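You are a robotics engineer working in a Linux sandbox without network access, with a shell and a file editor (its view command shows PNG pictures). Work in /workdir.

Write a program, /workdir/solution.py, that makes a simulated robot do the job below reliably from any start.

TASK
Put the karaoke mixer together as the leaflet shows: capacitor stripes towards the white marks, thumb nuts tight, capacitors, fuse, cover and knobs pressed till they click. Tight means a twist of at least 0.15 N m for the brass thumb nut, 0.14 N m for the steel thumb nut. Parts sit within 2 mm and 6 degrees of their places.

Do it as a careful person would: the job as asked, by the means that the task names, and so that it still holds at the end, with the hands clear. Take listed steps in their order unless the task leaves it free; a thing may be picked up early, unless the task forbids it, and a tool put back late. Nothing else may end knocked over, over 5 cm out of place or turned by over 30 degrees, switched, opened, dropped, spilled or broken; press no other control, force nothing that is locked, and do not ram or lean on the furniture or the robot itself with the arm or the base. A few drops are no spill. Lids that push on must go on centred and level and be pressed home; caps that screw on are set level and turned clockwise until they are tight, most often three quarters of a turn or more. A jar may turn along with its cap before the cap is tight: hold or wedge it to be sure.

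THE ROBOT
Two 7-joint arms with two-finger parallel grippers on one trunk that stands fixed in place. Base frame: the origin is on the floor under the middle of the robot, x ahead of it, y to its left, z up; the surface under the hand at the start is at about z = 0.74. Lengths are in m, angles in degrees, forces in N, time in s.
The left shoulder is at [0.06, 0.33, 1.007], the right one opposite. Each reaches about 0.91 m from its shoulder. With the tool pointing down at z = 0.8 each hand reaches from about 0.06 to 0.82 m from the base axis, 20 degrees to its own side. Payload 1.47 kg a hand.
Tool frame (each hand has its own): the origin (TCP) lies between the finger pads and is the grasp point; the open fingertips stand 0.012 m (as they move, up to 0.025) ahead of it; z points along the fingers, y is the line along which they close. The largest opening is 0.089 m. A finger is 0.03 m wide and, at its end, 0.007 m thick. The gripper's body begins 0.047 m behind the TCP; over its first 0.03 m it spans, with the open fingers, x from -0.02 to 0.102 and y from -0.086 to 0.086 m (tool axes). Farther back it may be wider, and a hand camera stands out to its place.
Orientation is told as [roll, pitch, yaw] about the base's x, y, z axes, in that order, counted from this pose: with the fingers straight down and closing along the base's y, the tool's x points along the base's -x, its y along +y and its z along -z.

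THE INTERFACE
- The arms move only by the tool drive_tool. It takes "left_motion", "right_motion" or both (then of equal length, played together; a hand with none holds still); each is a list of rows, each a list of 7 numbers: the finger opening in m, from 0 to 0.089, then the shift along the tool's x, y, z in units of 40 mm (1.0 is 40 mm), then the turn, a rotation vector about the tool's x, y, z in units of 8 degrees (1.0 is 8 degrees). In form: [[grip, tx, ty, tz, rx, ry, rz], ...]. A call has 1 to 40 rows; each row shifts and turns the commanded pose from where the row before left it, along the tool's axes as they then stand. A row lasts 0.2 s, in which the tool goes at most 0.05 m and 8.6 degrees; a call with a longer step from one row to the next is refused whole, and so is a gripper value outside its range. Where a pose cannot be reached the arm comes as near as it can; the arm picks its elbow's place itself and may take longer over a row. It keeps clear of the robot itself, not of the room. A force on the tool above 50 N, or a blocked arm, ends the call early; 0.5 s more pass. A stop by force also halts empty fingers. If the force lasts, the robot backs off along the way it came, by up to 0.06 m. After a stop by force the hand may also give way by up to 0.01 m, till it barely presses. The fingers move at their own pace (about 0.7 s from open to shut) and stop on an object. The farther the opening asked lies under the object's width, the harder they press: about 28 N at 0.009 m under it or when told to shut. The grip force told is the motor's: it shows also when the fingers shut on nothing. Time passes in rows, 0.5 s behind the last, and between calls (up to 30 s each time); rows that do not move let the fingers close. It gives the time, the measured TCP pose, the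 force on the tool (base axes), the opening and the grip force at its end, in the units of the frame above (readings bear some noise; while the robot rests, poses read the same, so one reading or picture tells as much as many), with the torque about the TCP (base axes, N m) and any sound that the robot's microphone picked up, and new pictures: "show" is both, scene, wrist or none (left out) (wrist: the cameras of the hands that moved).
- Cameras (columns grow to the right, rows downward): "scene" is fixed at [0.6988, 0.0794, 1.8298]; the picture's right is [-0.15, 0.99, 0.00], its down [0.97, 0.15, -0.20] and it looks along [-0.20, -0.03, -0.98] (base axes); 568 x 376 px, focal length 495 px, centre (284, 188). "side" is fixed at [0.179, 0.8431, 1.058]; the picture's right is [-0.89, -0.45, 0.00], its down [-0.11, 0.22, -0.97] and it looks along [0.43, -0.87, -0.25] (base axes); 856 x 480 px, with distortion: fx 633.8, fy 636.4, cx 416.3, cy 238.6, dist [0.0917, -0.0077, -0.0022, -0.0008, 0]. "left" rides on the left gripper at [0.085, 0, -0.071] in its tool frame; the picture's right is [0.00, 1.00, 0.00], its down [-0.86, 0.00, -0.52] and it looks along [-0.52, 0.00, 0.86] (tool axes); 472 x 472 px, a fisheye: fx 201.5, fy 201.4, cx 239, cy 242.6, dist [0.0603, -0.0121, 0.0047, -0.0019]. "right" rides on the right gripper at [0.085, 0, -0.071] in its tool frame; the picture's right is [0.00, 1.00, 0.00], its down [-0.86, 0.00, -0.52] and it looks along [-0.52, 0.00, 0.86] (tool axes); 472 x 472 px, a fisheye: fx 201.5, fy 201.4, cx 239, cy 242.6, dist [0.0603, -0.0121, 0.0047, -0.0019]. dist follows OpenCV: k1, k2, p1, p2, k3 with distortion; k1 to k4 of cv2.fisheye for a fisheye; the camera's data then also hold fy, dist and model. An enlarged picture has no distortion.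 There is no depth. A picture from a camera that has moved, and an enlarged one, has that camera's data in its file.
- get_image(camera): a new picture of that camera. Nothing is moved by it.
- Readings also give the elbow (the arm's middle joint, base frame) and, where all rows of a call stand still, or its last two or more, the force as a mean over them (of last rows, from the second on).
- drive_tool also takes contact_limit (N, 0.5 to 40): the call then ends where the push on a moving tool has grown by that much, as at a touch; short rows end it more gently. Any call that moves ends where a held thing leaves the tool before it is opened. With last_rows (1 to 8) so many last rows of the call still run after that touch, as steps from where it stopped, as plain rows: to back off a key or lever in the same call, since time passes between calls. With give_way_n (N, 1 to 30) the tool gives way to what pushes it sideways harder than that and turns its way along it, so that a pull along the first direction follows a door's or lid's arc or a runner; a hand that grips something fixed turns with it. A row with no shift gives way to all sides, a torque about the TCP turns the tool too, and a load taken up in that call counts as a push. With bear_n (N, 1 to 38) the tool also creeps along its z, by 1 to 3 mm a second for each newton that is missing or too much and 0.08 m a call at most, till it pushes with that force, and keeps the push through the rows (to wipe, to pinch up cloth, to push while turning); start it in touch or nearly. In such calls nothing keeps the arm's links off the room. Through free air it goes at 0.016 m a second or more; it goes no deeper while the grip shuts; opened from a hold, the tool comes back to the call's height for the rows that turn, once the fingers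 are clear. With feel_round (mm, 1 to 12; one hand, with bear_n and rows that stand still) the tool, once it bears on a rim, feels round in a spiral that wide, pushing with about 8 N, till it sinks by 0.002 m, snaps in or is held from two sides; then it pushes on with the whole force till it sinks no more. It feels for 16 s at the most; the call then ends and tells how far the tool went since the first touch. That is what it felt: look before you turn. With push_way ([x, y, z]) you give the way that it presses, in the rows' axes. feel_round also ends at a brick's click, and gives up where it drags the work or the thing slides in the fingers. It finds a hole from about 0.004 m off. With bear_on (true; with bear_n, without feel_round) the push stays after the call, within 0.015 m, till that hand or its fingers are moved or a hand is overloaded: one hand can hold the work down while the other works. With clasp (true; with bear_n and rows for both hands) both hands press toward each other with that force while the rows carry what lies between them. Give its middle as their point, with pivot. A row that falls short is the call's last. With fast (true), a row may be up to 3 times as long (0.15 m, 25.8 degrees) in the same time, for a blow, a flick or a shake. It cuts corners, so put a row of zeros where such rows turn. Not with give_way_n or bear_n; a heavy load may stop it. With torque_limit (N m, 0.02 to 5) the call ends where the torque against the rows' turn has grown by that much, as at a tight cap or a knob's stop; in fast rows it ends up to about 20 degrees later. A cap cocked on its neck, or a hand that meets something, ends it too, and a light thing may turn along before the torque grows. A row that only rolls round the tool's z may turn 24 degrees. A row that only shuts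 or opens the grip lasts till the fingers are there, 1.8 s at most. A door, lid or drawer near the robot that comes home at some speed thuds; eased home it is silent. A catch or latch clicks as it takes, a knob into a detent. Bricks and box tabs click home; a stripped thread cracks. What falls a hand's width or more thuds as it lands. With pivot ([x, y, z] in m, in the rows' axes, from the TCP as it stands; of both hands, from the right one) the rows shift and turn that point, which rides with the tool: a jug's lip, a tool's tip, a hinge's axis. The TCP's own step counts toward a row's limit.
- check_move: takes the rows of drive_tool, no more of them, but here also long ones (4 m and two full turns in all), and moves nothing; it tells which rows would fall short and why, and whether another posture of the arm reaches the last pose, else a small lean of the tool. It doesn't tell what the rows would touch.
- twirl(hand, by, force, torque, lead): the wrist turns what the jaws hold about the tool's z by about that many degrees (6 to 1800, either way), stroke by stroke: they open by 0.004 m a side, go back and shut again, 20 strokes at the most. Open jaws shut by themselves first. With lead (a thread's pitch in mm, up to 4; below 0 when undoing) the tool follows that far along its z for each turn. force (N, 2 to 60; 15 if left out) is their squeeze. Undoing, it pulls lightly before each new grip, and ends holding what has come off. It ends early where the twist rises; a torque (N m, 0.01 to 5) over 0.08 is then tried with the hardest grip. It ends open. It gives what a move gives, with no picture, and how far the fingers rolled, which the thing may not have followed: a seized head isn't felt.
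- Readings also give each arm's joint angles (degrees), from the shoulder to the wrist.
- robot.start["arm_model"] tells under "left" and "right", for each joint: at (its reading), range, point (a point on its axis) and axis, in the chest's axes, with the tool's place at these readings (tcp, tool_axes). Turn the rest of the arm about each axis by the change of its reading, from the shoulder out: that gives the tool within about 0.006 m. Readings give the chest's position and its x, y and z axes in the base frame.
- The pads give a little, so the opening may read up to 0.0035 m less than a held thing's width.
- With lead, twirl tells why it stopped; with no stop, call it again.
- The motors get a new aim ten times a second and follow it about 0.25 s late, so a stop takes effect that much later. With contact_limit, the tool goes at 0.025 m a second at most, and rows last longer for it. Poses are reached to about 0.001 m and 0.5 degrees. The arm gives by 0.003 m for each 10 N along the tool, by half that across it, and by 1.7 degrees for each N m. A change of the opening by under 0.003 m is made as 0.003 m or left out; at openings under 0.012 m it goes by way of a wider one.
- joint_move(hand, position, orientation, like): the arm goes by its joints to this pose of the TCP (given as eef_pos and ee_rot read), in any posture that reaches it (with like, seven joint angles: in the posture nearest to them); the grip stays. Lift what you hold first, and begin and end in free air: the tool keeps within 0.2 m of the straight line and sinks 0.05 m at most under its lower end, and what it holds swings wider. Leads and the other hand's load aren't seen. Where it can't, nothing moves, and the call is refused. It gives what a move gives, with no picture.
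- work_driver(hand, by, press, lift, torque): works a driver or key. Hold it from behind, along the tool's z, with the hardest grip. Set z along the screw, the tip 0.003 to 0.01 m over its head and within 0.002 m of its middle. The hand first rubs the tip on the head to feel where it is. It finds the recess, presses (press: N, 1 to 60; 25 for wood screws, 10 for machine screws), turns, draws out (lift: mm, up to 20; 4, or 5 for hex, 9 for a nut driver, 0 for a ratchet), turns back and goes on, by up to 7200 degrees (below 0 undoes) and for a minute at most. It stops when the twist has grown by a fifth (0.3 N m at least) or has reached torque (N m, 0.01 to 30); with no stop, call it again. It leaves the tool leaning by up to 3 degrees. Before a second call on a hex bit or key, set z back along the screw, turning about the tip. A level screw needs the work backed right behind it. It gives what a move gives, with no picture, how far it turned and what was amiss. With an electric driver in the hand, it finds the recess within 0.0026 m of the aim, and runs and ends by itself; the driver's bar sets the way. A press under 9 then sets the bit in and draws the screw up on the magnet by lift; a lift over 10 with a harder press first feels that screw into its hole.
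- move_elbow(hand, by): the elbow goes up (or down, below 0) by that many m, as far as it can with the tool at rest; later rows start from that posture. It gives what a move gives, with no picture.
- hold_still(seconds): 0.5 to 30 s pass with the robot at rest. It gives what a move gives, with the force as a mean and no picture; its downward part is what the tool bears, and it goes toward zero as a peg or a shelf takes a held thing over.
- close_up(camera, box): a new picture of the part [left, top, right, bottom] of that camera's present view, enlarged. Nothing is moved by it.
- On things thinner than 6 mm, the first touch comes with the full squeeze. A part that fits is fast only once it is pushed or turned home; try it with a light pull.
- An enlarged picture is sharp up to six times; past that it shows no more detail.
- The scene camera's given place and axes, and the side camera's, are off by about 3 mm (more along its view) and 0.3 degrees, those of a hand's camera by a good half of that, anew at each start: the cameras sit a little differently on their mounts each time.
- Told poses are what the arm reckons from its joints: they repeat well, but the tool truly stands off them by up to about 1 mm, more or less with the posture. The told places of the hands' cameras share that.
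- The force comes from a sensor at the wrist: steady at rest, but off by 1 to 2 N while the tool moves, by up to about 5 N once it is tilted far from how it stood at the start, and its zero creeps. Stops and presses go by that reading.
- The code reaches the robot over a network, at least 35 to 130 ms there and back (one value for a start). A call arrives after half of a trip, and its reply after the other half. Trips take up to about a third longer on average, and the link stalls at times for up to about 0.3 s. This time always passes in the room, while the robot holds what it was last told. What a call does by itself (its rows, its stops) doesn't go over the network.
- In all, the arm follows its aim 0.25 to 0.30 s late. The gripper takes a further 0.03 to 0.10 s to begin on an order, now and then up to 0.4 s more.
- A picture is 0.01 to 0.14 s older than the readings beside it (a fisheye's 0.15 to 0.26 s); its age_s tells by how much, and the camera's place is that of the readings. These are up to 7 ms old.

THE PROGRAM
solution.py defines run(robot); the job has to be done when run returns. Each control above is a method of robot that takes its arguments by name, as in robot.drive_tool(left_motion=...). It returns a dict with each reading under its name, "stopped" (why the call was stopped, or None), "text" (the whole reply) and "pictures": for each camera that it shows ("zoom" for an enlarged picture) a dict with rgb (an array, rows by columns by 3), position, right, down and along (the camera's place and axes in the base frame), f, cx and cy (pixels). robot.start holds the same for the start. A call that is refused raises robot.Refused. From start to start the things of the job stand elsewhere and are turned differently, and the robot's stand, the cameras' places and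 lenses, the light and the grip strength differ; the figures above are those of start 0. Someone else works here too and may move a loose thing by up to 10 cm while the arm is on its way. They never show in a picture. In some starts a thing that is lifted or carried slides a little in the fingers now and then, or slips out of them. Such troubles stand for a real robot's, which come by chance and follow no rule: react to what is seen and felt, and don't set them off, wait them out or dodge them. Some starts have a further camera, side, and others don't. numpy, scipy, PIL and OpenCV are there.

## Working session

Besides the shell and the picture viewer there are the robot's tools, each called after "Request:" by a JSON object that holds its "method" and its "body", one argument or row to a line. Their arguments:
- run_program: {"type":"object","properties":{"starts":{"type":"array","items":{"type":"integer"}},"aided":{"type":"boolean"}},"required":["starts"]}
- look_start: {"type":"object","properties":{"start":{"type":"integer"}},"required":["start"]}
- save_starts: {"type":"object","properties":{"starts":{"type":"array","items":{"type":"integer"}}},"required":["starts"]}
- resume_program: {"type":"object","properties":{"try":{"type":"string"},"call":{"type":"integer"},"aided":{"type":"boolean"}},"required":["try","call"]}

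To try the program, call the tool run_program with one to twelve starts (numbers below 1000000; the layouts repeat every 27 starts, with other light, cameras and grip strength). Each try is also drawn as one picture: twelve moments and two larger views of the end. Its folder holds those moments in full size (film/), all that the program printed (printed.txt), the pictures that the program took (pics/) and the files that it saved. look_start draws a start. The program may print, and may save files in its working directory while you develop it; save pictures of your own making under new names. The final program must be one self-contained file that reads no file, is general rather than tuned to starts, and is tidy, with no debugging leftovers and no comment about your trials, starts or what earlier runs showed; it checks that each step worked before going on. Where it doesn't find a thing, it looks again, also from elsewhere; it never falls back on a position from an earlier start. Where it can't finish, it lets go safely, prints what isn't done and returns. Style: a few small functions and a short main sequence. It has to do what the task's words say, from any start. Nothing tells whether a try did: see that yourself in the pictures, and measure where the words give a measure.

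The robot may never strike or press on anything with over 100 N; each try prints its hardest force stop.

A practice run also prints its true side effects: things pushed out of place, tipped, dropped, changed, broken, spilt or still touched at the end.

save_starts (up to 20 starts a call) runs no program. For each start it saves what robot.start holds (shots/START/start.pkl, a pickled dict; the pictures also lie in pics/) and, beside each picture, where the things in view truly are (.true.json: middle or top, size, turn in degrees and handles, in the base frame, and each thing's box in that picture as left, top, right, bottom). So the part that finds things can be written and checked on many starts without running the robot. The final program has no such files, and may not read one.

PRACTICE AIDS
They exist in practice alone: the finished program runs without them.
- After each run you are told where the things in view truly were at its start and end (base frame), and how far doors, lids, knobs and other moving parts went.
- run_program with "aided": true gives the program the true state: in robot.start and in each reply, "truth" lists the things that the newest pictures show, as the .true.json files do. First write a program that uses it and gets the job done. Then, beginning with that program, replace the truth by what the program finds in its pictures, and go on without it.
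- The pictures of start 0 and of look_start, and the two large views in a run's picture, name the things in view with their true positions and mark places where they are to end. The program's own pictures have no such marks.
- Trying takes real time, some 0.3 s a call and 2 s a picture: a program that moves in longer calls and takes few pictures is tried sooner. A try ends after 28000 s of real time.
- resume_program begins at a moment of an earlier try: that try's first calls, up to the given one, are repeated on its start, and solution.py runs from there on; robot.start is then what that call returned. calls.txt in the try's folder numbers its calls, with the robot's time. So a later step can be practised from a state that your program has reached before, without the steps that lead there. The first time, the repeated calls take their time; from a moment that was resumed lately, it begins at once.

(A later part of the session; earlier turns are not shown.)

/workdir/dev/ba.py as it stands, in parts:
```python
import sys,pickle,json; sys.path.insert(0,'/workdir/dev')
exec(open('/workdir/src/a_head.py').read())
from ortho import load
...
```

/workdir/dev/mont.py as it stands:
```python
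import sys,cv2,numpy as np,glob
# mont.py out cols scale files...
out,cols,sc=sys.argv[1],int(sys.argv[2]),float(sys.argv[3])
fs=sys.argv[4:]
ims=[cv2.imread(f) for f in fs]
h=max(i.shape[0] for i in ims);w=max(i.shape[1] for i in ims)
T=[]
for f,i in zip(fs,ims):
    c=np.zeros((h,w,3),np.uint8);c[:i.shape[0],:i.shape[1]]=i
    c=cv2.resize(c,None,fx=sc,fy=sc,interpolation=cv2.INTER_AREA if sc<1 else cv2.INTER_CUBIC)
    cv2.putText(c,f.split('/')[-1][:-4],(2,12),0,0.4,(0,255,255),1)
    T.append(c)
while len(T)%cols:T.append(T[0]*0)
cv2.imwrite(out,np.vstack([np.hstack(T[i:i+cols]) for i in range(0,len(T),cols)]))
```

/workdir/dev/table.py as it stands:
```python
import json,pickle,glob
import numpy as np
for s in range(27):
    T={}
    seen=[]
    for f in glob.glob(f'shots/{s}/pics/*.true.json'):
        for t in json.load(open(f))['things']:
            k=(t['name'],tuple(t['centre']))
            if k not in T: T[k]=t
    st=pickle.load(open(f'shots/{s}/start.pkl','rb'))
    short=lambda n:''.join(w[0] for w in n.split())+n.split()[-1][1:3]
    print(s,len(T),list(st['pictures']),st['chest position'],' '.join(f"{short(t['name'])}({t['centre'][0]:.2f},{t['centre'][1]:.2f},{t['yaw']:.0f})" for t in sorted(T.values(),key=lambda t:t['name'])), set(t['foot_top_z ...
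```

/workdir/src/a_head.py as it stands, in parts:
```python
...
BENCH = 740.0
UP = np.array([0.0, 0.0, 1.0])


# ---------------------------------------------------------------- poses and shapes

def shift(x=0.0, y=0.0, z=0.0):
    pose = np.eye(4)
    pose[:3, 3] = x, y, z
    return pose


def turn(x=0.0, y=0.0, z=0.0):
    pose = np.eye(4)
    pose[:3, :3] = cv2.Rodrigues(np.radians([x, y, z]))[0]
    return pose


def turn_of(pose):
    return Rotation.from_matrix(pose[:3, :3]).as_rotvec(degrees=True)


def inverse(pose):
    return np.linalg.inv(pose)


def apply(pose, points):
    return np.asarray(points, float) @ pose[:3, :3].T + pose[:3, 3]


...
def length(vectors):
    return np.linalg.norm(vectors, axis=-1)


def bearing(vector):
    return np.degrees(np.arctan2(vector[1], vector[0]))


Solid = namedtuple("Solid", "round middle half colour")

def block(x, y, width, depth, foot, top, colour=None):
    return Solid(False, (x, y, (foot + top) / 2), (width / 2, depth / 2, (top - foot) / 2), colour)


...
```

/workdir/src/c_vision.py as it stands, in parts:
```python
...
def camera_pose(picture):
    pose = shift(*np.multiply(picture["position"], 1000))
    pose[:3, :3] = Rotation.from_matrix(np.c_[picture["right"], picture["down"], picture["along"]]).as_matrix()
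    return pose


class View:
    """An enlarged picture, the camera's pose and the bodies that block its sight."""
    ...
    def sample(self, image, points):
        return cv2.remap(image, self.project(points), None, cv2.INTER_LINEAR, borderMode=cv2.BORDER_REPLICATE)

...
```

```bash
cd /workdir && python3 dev/table.py | cut -c1-560; cat solution.py | head -50; ls runs/011_start27 runs/011_start27/pics | head -30
```

```text
0 16 ['scene', 'right', 'left', 'side'] [-0.0, 0.0002, 1.0069] bhsin(0.46,-0.22,151) bkno(0.54,-0.44,-32) bkno(0.59,-0.15,-158) bkno(0.55,-0.22,-90) bcap(0.55,-0.27,-174) bcap(0.48,-0.38,118) bfpla(0.66,0.12,-90) btnut(0.74,0.27,149) btboa(0.58,0.32,-2) cdis(0.73,0.36,162) mcha(0.54,0.00,-89) rmod(0.43,-0.04,115) rfus(0.45,-0.16,178) rtra(0.46,0.20,7) stnut(0.60,0.25,81) stnut(0.58,0.42,-164) {0.74}
1 16 ['scene', 'right', 'left', 'side'] [0.0001, -0.0, 1.0068] bhsin(0.62,-0.25,77) bkno(0.63,-0.45,172) bkno(0.52,0.03,-27) bkno(0.70,-0.27,-100) bcap(0.53,-0.06,-140) bcap(0.54,-0.18,47) bfpla(0.76,0.07,-90) btnut(0.80,0.28,-169) btboa(0.54,0.19,-94) cdis(0.68,0.20,-124) mcha(0.65,-0.09,-89) rmod(0.69,-0.36,-135) rfus(0.60,-0.31,-4) rtra(0.63,0.08,-97) stnut(0.72,0.29,143) stnut(0.69,0.10,162) {0.74}
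2 16 ['scene', 'right', 'left', 'side'] [-0.0002, -0.0001, 1.0071] bhsin(0.78,-0.36,-36) bkno(0.69,-0.21,121) bkno(0.72,-0.32,-169) bkno(0.55,-0.25,32) bcap(0.54,-0.41,148) bcap(0.62,-0.20,-84) bfpla(0.76,0.12,-90) btnut(0.71,0.27,-7) btboa(0.56,0.24,83) cdis(0.73,0.40,-149) mcha(0.64,-0.04,-95) rmod(0.64,-0.41,95) rfus(0.59,-0.24,126) rtra(0.66,0.18,118) stnut(0.64,0.34,-24) stnut(0.87,0.25,100) {0.74}
3 16 ['scene', 'right', 'left', 'side'] [-0.0, 0.0001, 1.007] bhsin(0.47,-0.13,-83) bkno(0.76,-0.42,-79) bkno(0.76,-0.36,77) bkno(0.61,-0.26,-75) bcap(0.61,-0.43,-83) bcap(0.65,-0.25,17) bfpla(0.71,0.06,-89) btnut(0.59,0.16,-140) btboa(0.51,0.22,-89) cdis(0.78,0.15,174) mcha(0.59,-0.10,-93) rmod(0.58,-0.31,20) rfus(0.70,-0.38,4) rtra(0.60,0.27,-135) stnut(0.83,0.23,-107) stnut(0.52,0.37,-1) {0.74}
4 16 ['scene', 'right', 'left', 'side'] [0.0001, 0.0002, 1.0069] bhsin(0.67,-0.49,88) bkno(0.62,-0.25,-14) bkno(0.51,-0.02,44) bkno(0.62,-0.35,108) bcap(0.67,-0.30,115) bcap(0.53,-0.23,-29) bfpla(0.76,0.07,-90) btnut(0.71,0.36,-103) btboa(0.58,0.33,118) cdis(0.70,0.24,32) mcha(0.63,-0.10,-89) rmod(0.57,-0.29,101) rfus(0.63,-0.41,98) rtra(0.84,0.20,-92) stnut(0.67,0.05,178) stnut(0.58,0.07,-27) {0.74}
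5 16 ['scene', 'right', 'left', 'side'] [0.0, -0.0001, 1.0071] bhsin(0.53,-0.32,73) bkno(0.51,-0.26,44) bkno(0.48,-0.37,-167) bkno(0.43,-0.06,33) bcap(0.56,-0.16,-60) bcap(0.42,-0.36,80) bfpla(0.66,0.22,-92) btnut(0.59,0.23,42) btboa(0.47,0.29,-90) cdis(0.58,0.35,157) mcha(0.53,0.01,-89) rmod(0.66,-0.31,-95) rfus(0.47,-0.30,141) rtra(0.57,0.47,120) stnut(0.74,0.29,55) stnut(0.41,0.34,-169) {0.74}
6 16 ['scene', 'right', 'left', 'side'] [0.0, -0.0002, 1.007] bhsin(0.62,-0.30,-89) bkno(0.66,-0.35,103) bkno(0.70,-0.53,146) bkno(0.60,-0.41,148) bcap(0.58,-0.26,95) bcap(0.50,-0.08,82) bfpla(0.74,0.06,-98) btnut(0.71,0.21,89) btboa(0.57,0.18,-97) cdis(0.83,0.21,-58) mcha(0.60,-0.10,-89) rmod(0.74,-0.44,2) rfus(0.73,-0.36,156) rtra(0.65,0.12,-94) stnut(0.76,0.28,-21) stnut(0.67,0.33,9) {0.74}
7 16 ['scene', 'right', 'left', 'side'] [0.0001, 0.0, 1.0068] bhsin(0.54,-0.45,-33) bkno(0.53,-0.39,-117) bkno(0.46,-0.46,-179) bkno(0.58,-0.38,-149) bcap(0.48,-0.31,-167) bcap(0.69,-0.41,-28) bfpla(0.70,0.17,9) btnut(0.42,-0.08,129) btboa(0.44,0.15,-91) cdis(0.75,0.28,-176) mcha(0.53,-0.12,-84) rmod(0.57,-0.29,64) rfus(0.43,-0.52,81) rtra(0.53,0.33,158) stnut(0.41,-0.03,-162) stnut(0.51,0.19,-168) {0.74}
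8 16 ['scene', 'right', 'left', 'side'] [0.0, -0.0001, 1.007] bhsin(0.58,-0.17,150) bkno(0.53,-0.35,-162) bkno(0.65,-0.15,-158) bkno(0.60,-0.32,-2) bcap(0.60,-0.35,-30) bcap(0.66,-0.31,102) bfpla(0.74,0.18,-87) btnut(0.59,0.21,5) btboa(0.54,0.31,-89) cdis(0.80,0.48,167) mcha(0.62,0.04,-91) rmod(0.63,-0.23,-125) rfus(0.51,0.04,123) rtra(0.66,0.40,92) stnut(0.64,0.24,144) stnut(0.81,0.27,-62) {0.74}
9 16 ['scene', 'right', 'left', 'side'] [-0.0001, -0.0, 1.0072] bhsin(0.61,-0.24,-161) bkno(0.69,-0.24,26) bkno(0.56,0.09,59) bkno(0.60,-0.02,-98) bcap(0.65,-0.35,-61) bcap(0.71,-0.19,134) bfpla(0.81,0.12,-90) btnut(0.72,0.40,135) btboa(0.62,0.26,-89) cdis(0.83,0.30,124) mcha(0.70,-0.03,-90) rmod(0.75,-0.40,137) rfus(0.69,-0.28,73) rtra(0.70,0.19,11) stnut(0.56,0.31,-128) stnut(0.73,0.45,64) {0.74}
10 16 ['scene', 'right', 'left', 'side'] [-0.0, 0.0001, 1.007] bhsin(0.60,-0.52,-14) bkno(0.64,-0.41,-115) bkno(0.49,-0.30,-57) bkno(0.58,-0.29,-128) bcap(0.54,-0.31,-110) bcap(0.64,-0.31,94) bfpla(0.70,0.04,-91) btnut(0.77,0.16,145) btboa(0.49,0.17,-94) cdis(0.69,0.32,-50) mcha(0.57,-0.11,-97) rmod(0.69,-0.51,30) rfus(0.46,-0.06,77) rtra(0.61,0.06,-68) stnut(0.58,0.13,43) stnut(0.84,0.12,-77) {0.74}
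11 16 ['scene', 'right', 'left', 'side'] [-0.0, -0.0, 1.007] bhsin(0.75,-0.40,-142) bkno(0.70,-0.31,162) bkno(0.52,-0.45,-130) bkno(0.57,-0.26,63) bcap(0.49,-0.41,158) bcap(0.67,-0.44,28) bfpla(0.67,0.04,-93) btnut(0.69,0.39,-143) btboa(0.45,0.22,90) cdis(0.80,0.32,137) mcha(0.49,-0.08,-88) rmod(0.53,-0.35,87) rfus(0.68,-0.37,-139) rtra(0.53,0.16,-20) stnut(0.78,0.20,161) stnut(0.54,0.09,145) {0.74}
12 16 ['scene', 'right', 'left', 'side'] [0.0001, -0.0, 1.0072] bhsin(0.74,-0.41,170) bkno(0.52,-0.22,120) bkno(0.59,-0.47,162) bkno(0.70,-0.30,-114) bcap(0.54,-0.31,113) bcap(0.66,-0.39,-112) bfpla(0.78,0.06,-90) btnut(0.63,0.32,-29) btboa(0.79,0.31,92) cdis(0.58,0.20,-46) mcha(0.64,-0.10,-96) rmod(0.52,-0.12,168) rfus(0.73,-0.36,-73) rtra(0.64,0.07,88) stnut(0.59,0.15,83) stnut(0.53,0.07,-107) {0.74}
13 16 ['scene', 'right', 'left', 'side'] [0.0001, 0.0001, 1.0069] bhsin(0.66,-0.38,125) bkno(0.51,-0.19,135) bkno(0.51,-0.24,-26) bkno(0.60,-0.31,101) bcap(0.58,-0.15,67) bcap(0.69,-0.43,115) bfpla(0.66,0.12,-90) btnut(0.63,0.31,0) btboa(0.51,0.34,-59) cdis(0.55,0.18,-176) mcha(0.54,0.01,-86) rmod(0.43,-0.05,-10) rfus(0.54,-0.31,133) rtra(0.75,0.29,-71) stnut(0.49,0.17,56) stnut(0.42,0.13,71) {0.74}
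14 16 ['scene', 'right', 'left', 'side'] [0.0002, -0.0001, 1.0072] bhsin(0.71,-0.45,-180) bkno(0.65,-0.29,89) bkno(0.51,-0.40,12) bkno(0.75,-0.02,-94) bcap(0.63,-0.38,-86) bcap(0.61,-0.32,71) bfpla(0.75,0.15,-83) btnut(0.84,0.23,-151) btboa(0.54,0.21,-93) cdis(0.66,0.17,-90) mcha(0.59,-0.12,110) rmod(0.57,-0.41,-68) rfus(0.70,-0.51,145) rtra(0.66,0.06,-93) stnut(0.90,0.19,166) stnut(0.68,0.31,-34) {0.74}
15 16 ['scene', 'right', 'left', 'side'] [0.0, -0.0, 1.0071] bhsin(0.63,-0.29,167) bkno(0.64,-0.36,-152) bkno(0.47,-0.02,37) bkno(0.57,-0.16,-130) bcap(0.59,-0.20,21) bcap(0.50,-0.12,52) bfpla(0.70,0.20,-88) btnut(0.62,0.31,-39) btboa(0.50,0.31,-89) cdis(0.79,0.42,68) mcha(0.57,0.03,-90) rmod(0.51,-0.18,179) rfus(0.47,-0.35,100) rtra(0.71,0.45,112) stnut(0.48,0.14,-94) stnut(0.60,0.25,114) {0.74}
16 16 ['scene', 'right', 'left', 'side'] [-0.0001, -0.0001, 1.0069] bhsin(0.55,-0.31,83) bkno(0.56,-0.46,-138) bkno(0.47,-0.20,-51) bkno(0.73,-0.41,104) bcap(0.58,0.07,-128) bcap(0.48,-0.16,11) bfpla(0.71,0.02,-90) btnut(0.61,0.26,-83) btboa(0.52,0.18,-89) cdis(0.72,0.18,-9) mcha(0.57,-0.12,-90) rmod(0.57,-0.40,-96) rfus(0.58,-0.26,10) rtra(0.62,0.17,56) stnut(0.65,0.09,117) stnut(0.61,0.03,-172) {0.74}
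17 16 ['scene', 'right', 'left', 'side'] [-0.0, 0.0001, 1.0071] bhsin(0.65,-0.40,96) bkno(0.58,-0.32,145) bkno(0.43,-0.44,-3) bkno(0.42,-0.20,-163) bcap(0.53,-0.26,109) bcap(0.59,-0.25,-25) bfpla(0.66,0.07,-90) btnut(0.52,0.19,155) btboa(0.45,0.23,-87) cdis(0.41,0.04,146) mcha(0.53,-0.07,-90) rmod(0.56,-0.41,117) rfus(0.72,-0.37,141) rtra(0.57,0.10,-135) stnut(0.56,0.31,-136) stnut(0.63,0.26,65) {0.74}
18 16 ['scene', 'right', 'left', 'side'] [-0.0001, 0.0, 1.0071] bhsin(0.52,-0.25,101) bkno(0.49,-0.06,-55) bkno(0.65,-0.41,-103) bkno(0.64,-0.20,65) bcap(0.69,-0.42,83) bcap(0.52,-0.43,-74) bfpla(0.71,0.07,-90) btnut(0.68,0.27,95) btboa(0.54,0.34,81) cdis(0.70,0.35,-97) mcha(0.59,-0.04,-90) rmod(0.58,-0.33,-178) rfus(0.85,-0.31,54) rtra(0.54,0.16,-158) stnut(0.48,0.18,-92) stnut(0.47,0.10,38) {0.74}
19 16 ['scene', 'right', 'left', 'side'] [0.0001, -0.0001, 1.0071] bhsin(0.53,-0.27,-146) bkno(0.60,0.09,-168) bkno(0.77,-0.38,28) bkno(0.60,-0.40,90) bcap(0.66,-0.38,16) bcap(0.60,-0.47,-165) bfpla(0.71,0.07,-90) btnut(0.48,0.04,-160) btboa(0.52,0.21,-88) cdis(0.61,0.14,10) mcha(0.57,-0.07,-90) rmod(0.61,-0.28,74) rfus(0.66,-0.12,-18) rtra(0.78,0.24,168) stnut(0.45,0.18,-14) stnut(0.67,0.24,126) {0.74}
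20 16 ['scene', 'right', 'left', 'side'] [0.0, 0.0, 1.0071] bhsin(0.78,-0.30,-79) bkno(0.53,-0.38,-38) bkno(0.60,-0.33,-91) bkno(0.43,-0.19,137) bcap(0.42,0.02,154) bcap(0.66,-0.37,16) bfpla(0.66,0.14,-95) btnut(0.62,0.33,-25) btboa(0.48,0.33,-68) cdis(0.74,0.24,-126) mcha(0.53,-0.02,-90) rmod(0.54,-0.29,90) rfus(0.66,-0.31,3) rtra(0.62,0.46,49) stnut(0.68,0.33,-109) stnut(0.49,0.14,-166) {0.74}
21 16 ['scene', 'right', 'left', 'side'] [-0.0001, -0.0, 1.007] bhsin(0.71,-0.36,1) bkno(0.64,-0.29,-109) bkno(0.57,-0.35,-85) bkno(0.72,-0.29,122) bcap(0.64,-0.35,-165) bcap(0.88,-0.38,72) bfpla(0.80,-0.01,-88) btnut(0.91,0.17,14) btboa(0.58,0.17,-93) cdis(0.72,0.23,-115) mcha(0.69,-0.14,-91) rmod(0.58,-0.14,-66) rfus(0.75,-0.40,19) rtra(0.71,0.07,178) stnut(0.75,0.14,-61) stnut(0.73,0.30,-1) {0.74}
22 16 ['scene', 'right', 'left', 'side'] [-0.0, 0.0001, 1.0071] bhsin(0.85,-0.35,104) bkno(0.57,-0.04,-62) bkno(0.75,-0.11,-180) bkno(0.76,-0.35,40) bcap(0.66,-0.23,115) bcap(0.59,-0.31,90) bfpla(0.81,0.14,-91) btnut(0.68,0.47,136) btboa(0.62,0.29,-90) cdis(0.57,0.12,16) mcha(0.68,0.05,-90) rmod(0.72,-0.19,7) rfus(0.57,0.06,-80) rtra(0.87,0.34,147) stnut(0.77,0.36,-57) stnut(0.56,0.34,154) {0.74}
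23 16 ['scene', 'right', 'left', 'side'] [-0.0002, -0.0001, 1.0069] bhsin(0.49,-0.30,73) bkno(0.59,-0.45,127) bkno(0.59,-0.54,74) bkno(0.48,-0.52,-125) bcap(0.65,-0.35,-162) bcap(0.56,-0.38,-130) bfpla(0.71,0.02,-90) btnut(0.80,0.25,54) btboa(0.54,0.08,-94) cdis(0.71,0.26,26) mcha(0.60,-0.16,-88) rmod(0.79,-0.39,2) rfus(0.60,-0.50,-75) rtra(0.63,0.06,-119) stnut(0.61,0.14,11) stnut(0.72,0.19,-109) {0.74}
24 16 ['scene', 'right', 'left', 'side'] [0.0001, 0.0001, 1.007] bhsin(0.68,-0.16,-157) bkno(0.50,-0.17,-38) bkno(0.56,-0.18,13) bkno(0.48,-0.25,-65) bcap(0.63,-0.32,-169) bcap(0.57,-0.32,-18) bfpla(0.70,0.15,-92) btnut(0.67,0.41,-135) btboa(0.48,0.27,-89) cdis(0.60,0.17,53) mcha(0.57,0.00,-90) rmod(0.74,-0.33,75) rfus(0.51,-0.37,-127) rtra(0.70,-0.06,-66) stnut(0.55,0.34,-18) stnut(0.80,0.30,-80) {0.74}
25 16 ['scene', 'right', 'left', 'side'] [-0.0001, -0.0, 1.007] bhsin(0.47,-0.00,-78) bkno(0.57,-0.27,-170) bkno(0.62,-0.26,-78) bkno(0.47,-0.20,83) bcap(0.47,0.09,-127) bcap(0.48,-0.16,-38) bfpla(0.71,0.17,-90) btnut(0.62,0.31,23) btboa(0.50,0.28,-99) cdis(0.60,0.46,136) mcha(0.57,-0.01,-92) rmod(0.78,-0.31,122) rfus(0.48,-0.09,-78) rtra(0.80,0.38,-54) stnut(0.62,0.25,-158) stnut(0.63,0.19,78) {0.74}
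26 16 ['scene', 'right', 'left', 'side'] [0.0, -0.0, 1.0071] bhsin(0.57,-0.13,-48) bkno(0.68,-0.21,-132) bkno(0.62,-0.21,-136) bkno(0.54,-0.09,-100) bcap(0.56,-0.33,-100) bcap(0.52,0.01,154) bfpla(0.76,0.17,-90) btnut(0.54,0.28,-133) btboa(0.70,0.43,-97) cdis(0.54,0.20,-49) mcha(0.64,0.03,-87) rmod(0.57,-0.20,-84) rfus(0.53,0.06,-65) rtra(0.87,0.32,154) stnut(0.60,0.19,-92) stnut(0.68,0.20,-79) {0.74}
exec(open('/workdir/dev/t1.py').read())
def run(robot):
    a=Arm(robot,'left');g=tool_pose([570,85,850],-20);t0=time.time()
    a.move(g,rest=0)
    def p(tag): print(tag,a.reply['time_s'],a.pose[:3,3]-g[:3,3],turn_of(a.pose@inverse(g)),a.reply['left_joint angles'])
    p('arr')
    for i in range(4): a.drive([[0]*6]);p('zero')
    a.read(robot.hold_still(seconds=3));p('hold')
    def step(d,**k):
        global g
        a.drive([[*(g[:3,:3].T@np.array(x)/40),0,0,0] for x in d],**k);g[:3,3]+=np.sum(d,0)
    globals()['g']=g
    for i in range(8): step([[.2,0,0]]);p('+x')
    for i in range(8): step([[-.2,0,0]]);p('-x')
    for i in range(6): step([[0,.2,0]]);p('+y')
    for i in range(6): step([[0,0,-2]]);p('dz')
    for i in range(5): step([[.2,0,4],[0,0,-4]]);p('hop+x')
    for i in range(5): step([[0,-.2,4],[0,0,-4]]);p('hop-y')
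    print(time.time()-t0);t0=time.time()
    a.drive([[0,0,0,0,0,-3]]*12);p('roll');print(time.time()-t0);t0=time.time()
    a.drive([[0,0,0,0,0,3]]*12);p('roll');print(time.time()-t0);t0=time.time()
    a.read(robot.hold_still(seconds=10));p('hold');print(time.time()-t0)
runs/011_start27:
calls.txt
film
film.png
log.txt
pics
printed.txt
solution.py

runs/011_start27/pics:
000_left.json
000_left.png
000_right.json
000_right.png
000_scene.json
000_scene.png
000_side.json
000_side.png
```

View /workdir/start0/pics/000_scene.png

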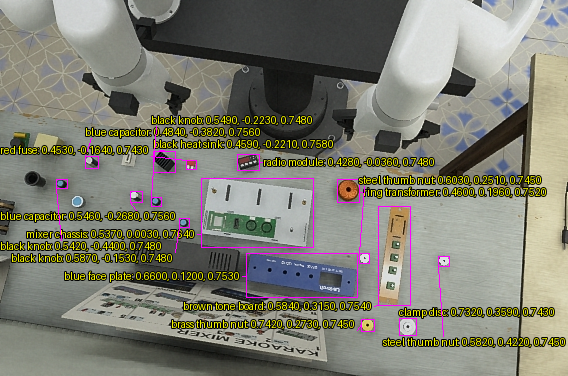

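View /workdir/start0/pics/000_side.png

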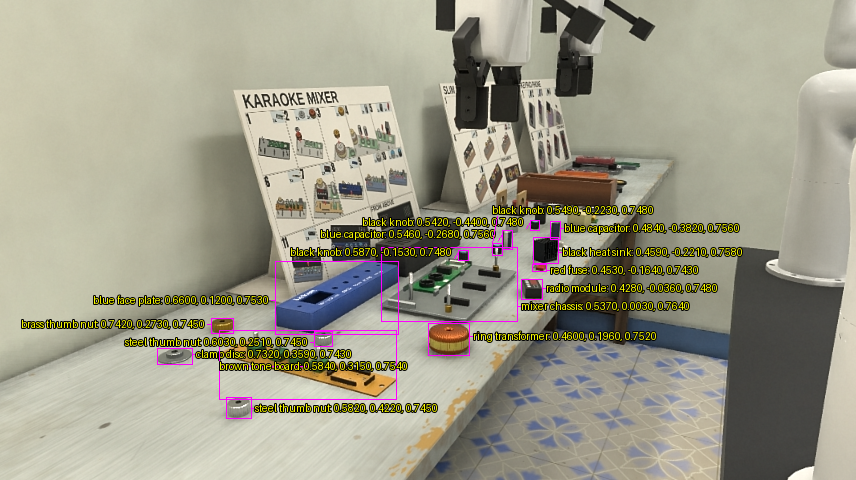

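```bash
cd /workdir && cat > src/d_arm.py <<'EOF'


# ---------------------------------------------------------------- the arms

DOWN = np.diag([-1.0, 1.0, -1.0, 1.0])
STILL = [0.0] * 6


def tool_pose(place, yaw, lean=(0, 0, 0)):
    return shift(*place) @ turn(*lean) @ turn(z=yaw) @ DOWN


def lean_and_yaw(pose):
    axis = np.cross(UP, -pose[:3, 2])
    lean = axis / (length(axis) + 1e-12) * np.degrees(np.arctan2(length(axis), -pose[2, 2]))
    return lean, bearing(-(turn(*-lean) @ pose)[:, 0])


def fingertip(width):
    """How far the fingertips stand ahead of the tool's origin at this opening."""
    return np.interp(width, [0, 20, 30, 50, 70, 88.8], [24.8, 25.6, 25.2, 23, 18.8, 12.4])


def fingers(width):
    tip = fingertip(width)
    layers = (1.1, 29, 2.2, 1.7), (4.75, 29.4, 5.1, 0.9), (9.6, 29, 4.6, 17.5)
    return [block(0, side * (width / 2 + y), broad, thick, tip - 38.5, tip - back)
            for side in (-1, 1) for y, broad, thick, back in layers]


def hand(width):
    knuckles = [block(0, side * (width / 2 + 32), 37, 62, -60, fingertip(width) - 34) for side in (-1, 1)]
    return fingers(width) + knuckles + [block(0, 0, 40, 110, -150, -47)]


class Arm:
    def __init__(self, robot, name):
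        self.robot, self.name, self.side = robot, name, 1 if name == "left" else -1
        model = robot.start["arm_model"][name]
        self.shoulder = 1000 * np.add(robot.start["chest position"], model["point"][0])
        self.roll_sense = -np.sign(np.dot(model["axis"][6], model["tool_axes"][2]))
        self.read(robot.start)
        self.opening = 89.0
        self.lens = robot.start["pictures"][name]
        self.mount = inverse(self.pose) @ camera_pose(self.lens)
        self.correction = np.eye(4)

    def read(self, reply):
        self.pose = shift(*np.multiply(reply[self.name + "_eef_pos"], 1000))
        self.pose[:3, :3] = Rotation.from_euler("xyz", reply[self.name + "_ee_rot"], degrees=True).as_matrix()
        self.pose = self.pose @ DOWN
        self.width = 1000 * reply[self.name + "_gripper_width"]
        self.roll = 180 + self.roll_sense * reply[self.name + "_joint angles"][6]
        return reply

    def roll_at(self, pose):
        """The last joint's angle at a pose: 0 and 360 are its stops, with the camera towards the shoulder."""
        return (lean_and_yaw(pose)[1] - bearing(pose[:3, 3] - self.shoulder)) % 360

    def rows(self, goals, step):
        """Rows that lead through the goals, turning the way that keeps the last joint off its stops."""
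        poses = [self.pose]
        roll = self.roll + wrapped(self.roll_at(self.pose) - self.roll)
        for goal in goals:
            start = poses[-1]
            (lean, yaw), (end_lean, end_yaw) = lean_and_yaw(start), lean_and_yaw(goal)
            swing = wrapped(end_yaw - yaw)
            roll += swing - bearing(goal[:3, 3] - self.shoulder) + bearing(start[:3, 3] - self.shoulder)
            if not -10 < roll < 370:
                swing, roll = swing + roll % 360 - roll, roll % 360
            way = goal[:3, 3] - start[:3, 3]
            count = int(max(length(way) / step, (length(end_lean - lean) + abs(swing)) / 8.3)) + 1
            poses += [tool_pose(start[:3, 3] + way * t, yaw + swing * t, lean + (end_lean - lean) * t)
                      for t in np.arange(1, count + 1) / count]
        steps = [inverse(a) @ b for a, b in zip(poses, poses[1:])]
        return [[*(each[:3, 3] / 40), *(turn_of(each) / 8)] for each in steps]

    def motion(self, rows):
        return {self.name + "_motion": [[float(value) for value in (self.opening / 1000, *row)] for row in rows]}

    def drive(self, rows, **options):
        for first in range(0, len(rows), 40):
            reply = self.read(self.robot.drive_tool(**self.motion(rows[first:first + 40]), **options))
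            if reply["stopped"]:
                break
        return reply

    def move(self, *goals, step=40, **options):
        return self.drive(self.rows(goals, step) + [STILL], **options)

    def look(self, points, blockers=()):
        """An enlarged picture of the region of these points."""
        seen = apply(inverse(self.pose @ self.mount), points)
        flat = np.clip(seen[:, :2] / np.maximum(seen[:, 2:], 1), -1.5, 1.5)
        middle, half = (flat.max(0) + flat.min(0)) / 2, max(np.ptp(flat, axis=0).max() / 2, 0.15)
        lens = self.lens
        matrix = np.array([[lens["f"], 0, lens["cx"]], [0, lens["fy"], lens["cy"]], [0, 0, 1]])
        box = cv2.fisheye.distortPoints(np.array([[middle - half, middle + half]]), matrix, np.array(lens["dist"]))
        box = np.clip(box[0], 0, lens["rgb"].shape[1::-1]).round().astype(int).ravel().tolist()
        picture = self.robot.close_up(camera=self.name, box=box)["pictures"]["zoom"]
        return View(picture, self.correction, [(hand(self.width), self.pose), *blockers])

    def calibrate(self):
        """Finds how the camera sits on its mount from where it sees the hand's own fingers."""
        views = [self.look(apply(self.pose, STAR * 24 + (0, side * self.width / 2, 5))) for side in (-1, 1)]
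        for view in views:
            view.blockers = []
        seen, _ = fit(fingers(self.width), self.pose, views, (3, 3, 3, 0.2, 0.2, 0.2),
                      (5, 4, 3, 2, 1.5, 1, 1, 0.7, 0.7, 0.5))
        self.correction = inverse(views[0].pose) @ self.pose @ inverse(seen) @ views[0].pose
EOF
python3 - <<'EOF'
import re
s=open('/workdir/src/a_head.py').read()
s=s.replace('''UP = np.array([0.0, 0.0, 1.0])
''','''UP = np.array([0.0, 0.0, 1.0])
STAR = np.vstack([np.eye(3), -np.eye(3)])
CUBE = np.array([(x, y, z) for x in (-1, 1) for y in (-1, 1) for z in (-1, 1)], float)
''')
s=s.replace('''Solid = namedtuple''','''def wrapped(angle):
    return (angle + 180) % 360 - 180


Solid = namedtuple''')
open('/workdir/src/a_head.py','w').write(s)
EOF
cat > dev/rec.py <<'EOF'
import pickle,sys,time
np.set_printoptions(precision=2,suppress=True,linewidth=170)
class Rec:
    def __init__(s,robot):
        s.r=robot;s.start=robot.start;s.Refused=robot.Refused;s.f=open('rec.pkl','wb');s.n=0;s.t=robot.start['time_s'];s.truth=robot.start.get('truth');s.last=robot.start
        pickle.dump(('start',{},dict(robot.start)),s.f)
    def __getattr__(s,name):
        def call(**k):
            r=getattr(s.r,name)(**k);s.n+=1;s.t=r.get('time_s',s.t);s.last=r
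            if r.get('truth'):s.truth=r['truth']
            pickle.dump((name,k,dict(r)),s.f);s.f.flush();return r
        return call
sys.stdout=open('log.txt','w',buffering=1)
EOF
cat > solution.py <<'EOF'
for f in('src/a_head','src/b_parts','src/c_vision','src/d_arm','dev/rec'): exec(open(f'/workdir/{f}.py').read())
def run(robot):
    t0=time.time();robot=Rec(robot);arms=[Arm(robot,n) for n in('left','right')]
    for a in arms:
        for y in(130,400):
            a.move(tool_pose([640,a.side*(y+30),1030],a.side*90))
            for x in(510,780): a.look(np.array([x,a.side*y,750])+CUBE*[165,165,0])
        a.calibrate();print(a.name,a.correction[:3,3],turn_of(a.correction),a.pose[:3,3],a.roll)
    print(time.time()-t0,robot.t)
EOF
```

```text
(no output)
```

Request:
{"method": "run_program", "body": {
  "starts": [108],
  "aided": true
}}

```text
start 108: the program ran to its end; ended at 12 s after 16 calls; force stops 0; side effects: none; picture: runs/012_start108/film.png
truly, at the start (base frame, m): mixer chassis middle [0.537, 0.003, 0.764], turned -89.0 degrees; ring transformer middle [0.46, 0.196, 0.752], turned 7.0 degrees; clamp disc middle [0.732, 0.359, 0.743], turned 162.0 degrees; black heat sink middle [0.459, -0.221, 0.758], turned 151.0 degrees; brown tone board middle [0.584, 0.315, 0.754], turned -2.0 degrees; radio module middle [0.428, -0.036, 0.748], turned 115.0 degrees; blue face plate middle [0.66, 0.12, 0.753], turned -90.0 degrees; brass thumb nut middle [0.742, 0.273, 0.745], turned 149.0 degrees; blue capacitor middle [0.546, -0.268, 0.756], turned -174.0 degrees; blue capacitor middle [0.484, -0.382, 0.756], turned 118.0 degrees; red fuse middle [0.453, -0.164, 0.743], turned 178.0 degrees; steel thumb nut middle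 [0.603, 0.251, 0.745], turned 81.0 degrees; steel thumb nut middle [0.582, 0.422, 0.745], turned -164.0 degrees; black knob middle [0.542, -0.44, 0.748], turned -32.0 degrees; black knob middle [0.587, -0.153, 0.748], turned -158.0 degrees; black knob middle [0.549, -0.223, 0.748], turned -90.0 degrees
truly, at the end (base frame, m): mixer chassis middle [0.537, 0.003, 0.764], turned -89.0 degrees; ring transformer middle [0.46, 0.196, 0.752], turned 7.0 degrees; clamp disc middle [0.732, 0.359, 0.743], turned 162.0 degrees; black heat sink middle [0.459, -0.221, 0.758], turned 151.0 degrees; brown tone board middle [0.584, 0.315, 0.754], turned -2.0 degrees; radio module middle [0.428, -0.036, 0.748], turned 115.0 degrees; blue face plate middle [0.66, 0.12, 0.753], turned -90.0 degrees; brass thumb nut middle [0.742, 0.273, 0.745], turned 149.0 degrees; blue capacitor middle [0.546, -0.268, 0.756], turned -174.0 degrees; blue capacitor middle [0.484, -0.382, 0.756], turned 118.0 degrees; red fuse middle [0.453, -0.164, 0.743], turned 178.0 degrees; steel thumb nut middle [0.603, 0.251, 0.745], turned 81.0 degrees; steel thumb nut middle [0.582, 0.422, 0.745], turned -164.0 degrees; black knob middle [0.542, -0.44, 0.748], turned -32.0 degrees; black knob middle [0.587, -0.153, 0.748], turned -158.0 degrees; black knob middle [0.549, -0.223, 0.748], turned -90.0 degrees
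```

```bash
cd /workdir; cat runs/012_start108/log.txt; ls -la runs/012_start108 runs/012_start108/pics | head -40; df -h /workdir | tail -1; python3 dev/mont.py pics/m.png 4 0.8 $(ls runs/012_start108/pics/*zoom*.png | sed -n '1,4p;7,10p')
```

```text
left [-0.54  1.92  3.2 ] [ 0.11 -0.09  0.17] [ 640.1  430.6 1029.8] 73.6
right [1.46 3.27 2.02] [0.09 0.05 0.06] [ 640.2 -430.5 1031.2] 297.8
25.000038146972656 11.5
runs/012_start108:
total 12228
drwxr-xr-x  4 agent agent     4096 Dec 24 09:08 .
drwxr-xr-x 13 agent agent     4096 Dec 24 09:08 ..
-rw-r--r--  1 agent agent      292 Jan  1  1970 calls.txt
drwxr-xr-x  2 agent agent     4096 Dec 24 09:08 film
-rw-r--r--  1 agent agent  1196098 Jan  1  1970 film.png
-rw-r--r--  1 agent agent      166 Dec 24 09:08 log.txt
drwxr-xr-x  2 agent agent     4096 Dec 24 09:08 pics
-rw-r--r--  1 agent agent        0 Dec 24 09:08 printed.txt
-rw-r--r--  1 agent agent 11289617 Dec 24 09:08 rec.pkl
-rw-r--r--  1 agent agent      536 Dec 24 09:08 solution.py

runs/012_start108/pics:
total 5356
drwxr-xr-x 2 agent agent   4096 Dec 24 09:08 .
drwxr-xr-x 4 agent agent   4096 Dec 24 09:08 ..
-rw-r--r-- 1 agent agent    272 Jan  1  1970 000_left.json
-rw-r--r-- 1 agent agent 347290 Jan  1  1970 000_left.png
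-rw-r--r-- 1 agent agent    272 Jan  1  1970 000_right.json
-rw-r--r-- 1 agent agent 284236 Jan  1  1970 000_right.png
-rw-r--r-- 1 agent agent    196 Jan  1  1970 000_scene.json
-rw-r--r-- 1 agent agent 365297 Jan  1  1970 000_scene.png
-rw-r--r-- 1 agent agent    279 Jan  1  1970 000_side.json
-rw-r--r-- 1 agent agent 725111 Jan  1  1970 000_side.png
-rw-r--r-- 1 agent agent    195 Jan  1  1970 002_zoom.json
-rw-r--r-- 1 agent agent 346212 Jan  1  1970 002_zoom.png
-rw-r--r-- 1 agent agent    195 Jan  1  1970 003_zoom.json
-rw-r--r-- 1 agent agent 366812 Jan  1  1970 003_zoom.png
-rw-r--r-- 1 agent agent    195 Jan  1  1970 006_zoom.json
-rw-r--r-- 1 agent agent 351620 Jan  1  1970 006_zoom.png
-rw-r--r-- 1 agent agent    196 Jan  1  1970 007_zoom.json
-rw-r--r-- 1 agent agent 321061 Jan  1  1970 007_zoom.png
-rw-r--r-- 1 agent agent    195 Jan  1  1970 008_zoom.json
-rw-r--r-- 1 agent agent 315647 Jan  1  1970 008_zoom.png
-rw-r--r-- 1 agent agent    199 Jan  1  1970 009_zoom.json
-rw-r--r-- 1 agent agent 322142 Jan  1  1970 009_zoom.png
-rw-r--r-- 1 agent agent    196 Jan  1  1970 011_zoom.json
-rw-r--r-- 1 agent agent 287346 Jan  1  1970 011_zoom.png
-rw-r--r-- 1 agent agent    195 Jan  1  1970 012_zoom.json
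/dev/vda        252G  1.9G   80G   3% /
```

View /workdir/pics/m.png

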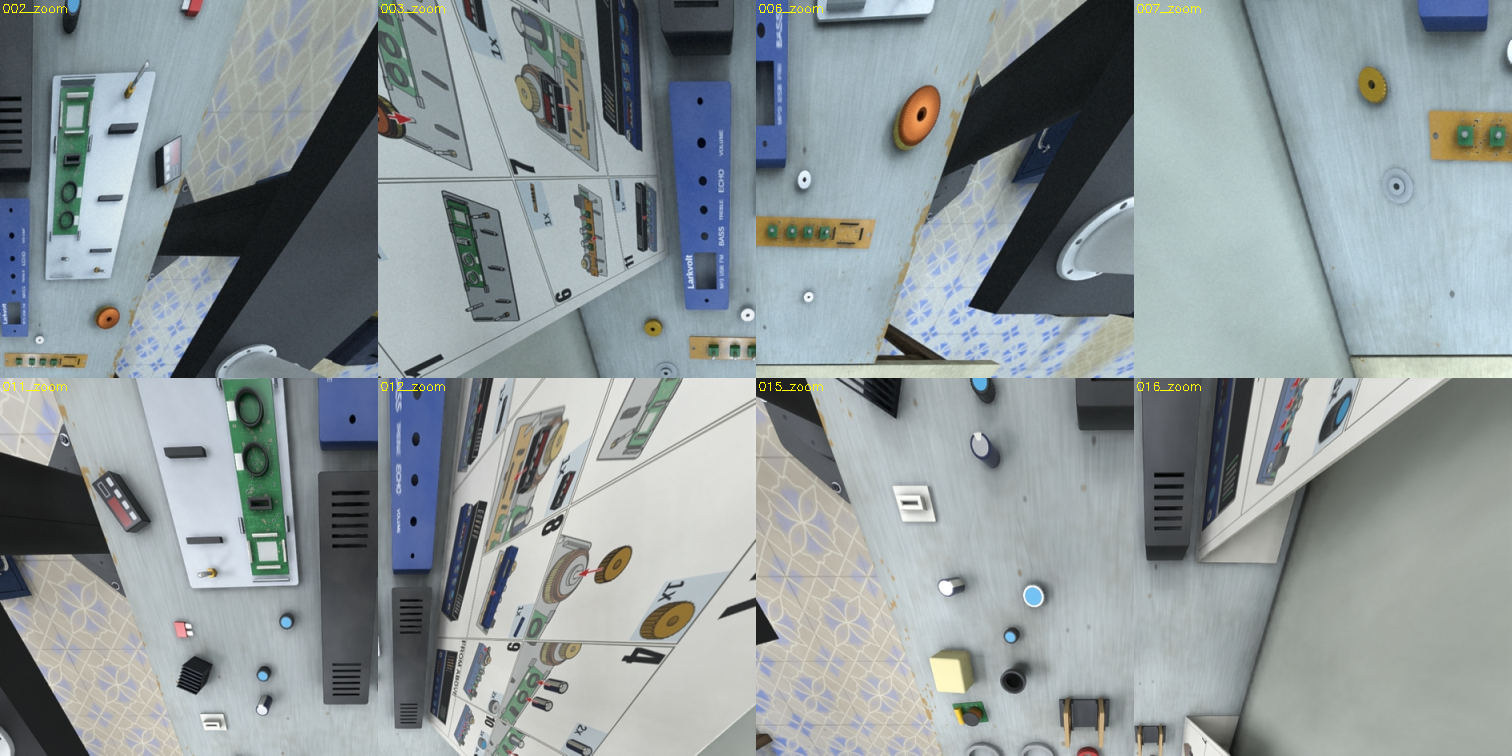

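```bash
cd /workdir && cat > solution.py <<'EOF'
for f in('src/a_head','src/b_parts','src/c_vision','src/d_arm','dev/rec'): exec(open(f'/workdir/{f}.py').read())
def run(robot):
    t0=time.time();robot=Rec(robot);a=Arm(robot,'left');ims=[]
    eye=np.array(robot.start['pictures']['side']['position'])*1e3;p=np.array([520,170,1000.]);b=bearing(p-eye)
    for yaw,w in((b+90,89),(b+180,89),(b+180,68),(b+180,30)):
        a.opening=w;a.move(tool_pose(p,yaw));a.drive([STILL]*2)
        S=robot.start['pictures']['side'];q=(p+[0,0,115]-eye)@np.c_[S['right'],S['down'],S['along']];u=q[:2]/q[2]*S['f']+[S['cx'],S['cy']]
        pic=robot.close_up(camera='side',box=[int(u[0]-135),max(0,int(u[1]-125)),int(u[0]+135),int(u[1]+125)])['pictures']['zoom'];v=View(pic,np.eye(4),[])
        X,Z=np.meshgrid(np.arange(-130,130,2/3),np.arange(-200,40,2/3));P=np.stack([X,0*X,Z] if yaw==b+90 else [0*X,X,Z],-1)
        im=np.ascontiguousarray(v.sample(v.rgb,apply(a.pose,P))[...,::-1].astype(np.uint8))
        for x in range(-120,121,20):
            for z in range(-200,40,20): cv2.circle(im,(int((x+130)*1.5),int((z+200)*1.5)),2 if x==0 or z==0 else 1,(0,0,255),-1)
        ims.append(im)
    cv2.imwrite('/workdir/pics/hand.png',np.hstack(ims))
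    for g in([900,300,800],[800,0,800],[740,0,800]):
        t0=time.time();r=robot.check_move(**a.motion(a.rows([tool_pose(g,120)],40)));print(time.time()-t0,{k:v for k,v in r.items() if k!='truth'})
EOF
```

```text
(no output)
```

Request:
{"method": "run_program", "body": {
  "starts": [0],
  "aided": true
}}

```text
start 0: the program ran to its end; ended at 12 s after 15 calls; force stops 0; side effects: none; picture: runs/013_start0/film.png
truly, at the start (base frame, m): mixer chassis middle [0.537, 0.003, 0.764], turned -89.0 degrees; ring transformer middle [0.46, 0.196, 0.752], turned 7.0 degrees; clamp disc middle [0.732, 0.359, 0.743], turned 162.0 degrees; black heat sink middle [0.459, -0.221, 0.758], turned 151.0 degrees; brown tone board middle [0.584, 0.315, 0.754], turned -2.0 degrees; radio module middle [0.428, -0.036, 0.748], turned 115.0 degrees; blue face plate middle [0.66, 0.12, 0.753], turned -90.0 degrees; brass thumb nut middle [0.742, 0.273, 0.745], turned 149.0 degrees; blue capacitor middle [0.546, -0.268, 0.756], turned -174.0 degrees; blue capacitor middle [0.484, -0.382, 0.756], turned 118.0 degrees; red fuse middle [0.453, -0.164, 0.743], turned 178.0 degrees; steel thumb nut middle [0.603, 0.251, 0.745], turned 81.0 degrees; steel thumb nut middle [0.582, 0.422, 0.745], turned -164.0 degrees; black knob middle [0.542, -0.44, 0.748], turned -32.0 degrees; black knob middle [0.587, -0.153, 0.748], turned -158.0 degrees; black knob middle [0.549, -0.223, 0.748], turned -90.0 degrees
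truly, at the end (base frame, m): mixer chassis middle [0.537, 0.003, 0.764], turned -89.0 degrees; ring transformer middle [0.46, 0.196, 0.752], turned 7.0 degrees; clamp disc middle [0.732, 0.359, 0.743], turned 162.0 degrees; black heat sink middle [0.459, -0.221, 0.758], turned 151.0 degrees; brown tone board middle [0.584, 0.315, 0.754], turned -2.0 degrees; radio module middle [0.428, -0.036, 0.748], turned 115.0 degrees; blue face plate middle [0.66, 0.12, 0.753], turned -90.0 degrees; brass thumb nut middle [0.742, 0.273, 0.745], turned 149.0 degrees; blue capacitor middle [0.546, -0.268, 0.756], turned -174.0 degrees; blue capacitor middle [0.484, -0.382, 0.756], turned 118.0 degrees; red fuse middle [0.453, -0.164, 0.743], turned 178.0 degrees; steel thumb nut middle [0.603, 0.251, 0.745], turned 81.0 degrees; steel thumb nut middle [0.582, 0.422, 0.745], turned -164.0 degrees; black knob middle [0.542, -0.44, 0.748], turned -32.0 degrees; black knob middle [0.587, -0.153, 0.748], turned -158.0 degrees; black knob middle [0.549, -0.223, 0.748], turned -90.0 degrees
```

```bash
cd /workdir && cat runs/013*/log.txt
```

```text
0.704571008682251 {'stopped': None, 'text': 'left hand would fall short: row 9, 10, 11, 12 (row 9: the arm is stretched; short by 0.039 m and 0.0 degrees; no clear posture reaches the last pose from here)', 'left hand would fall short': 'row 9, 10, 11, 12 (row 9: the arm is stretched; short by 0.039 m and 0.0 degrees; no clear posture reaches the last pose from here)', 'pictures': {}}
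0.7497107982635498 {'stopped': None, 'text': 'left hand would fall short: row 8, 9, 10 (row 8: the arm is stretched; short by 0.032 m and 0.0 degrees; no clear posture reaches the last pose from here)', 'left hand would fall short': 'row 8, 9, 10 (row 8: the arm is stretched; short by 0.032 m and 0.0 degrees; no clear posture reaches the last pose from here)', 'pictures': {}}
0.7667596340179443 {'stopped': None, 'text': 'left hand would fall short: row 8, 9 (row 8: the arm is stretched; short by 0.005 m and 0.0 degrees; no clear posture reaches the last pose from here; it does with the tool turned by [-8.0, -29.0, 0.0] degrees about the base axes)', 'left hand would fall short': 'row 8, 9 (row 8: the arm is stretched; short by 0.005 m and 0.0 degrees; no clear posture reaches the last pose from here; it does with the tool turned by [-8.0, -29.0, 0.0] degrees about the base axes)', 'pictures': {}}
```

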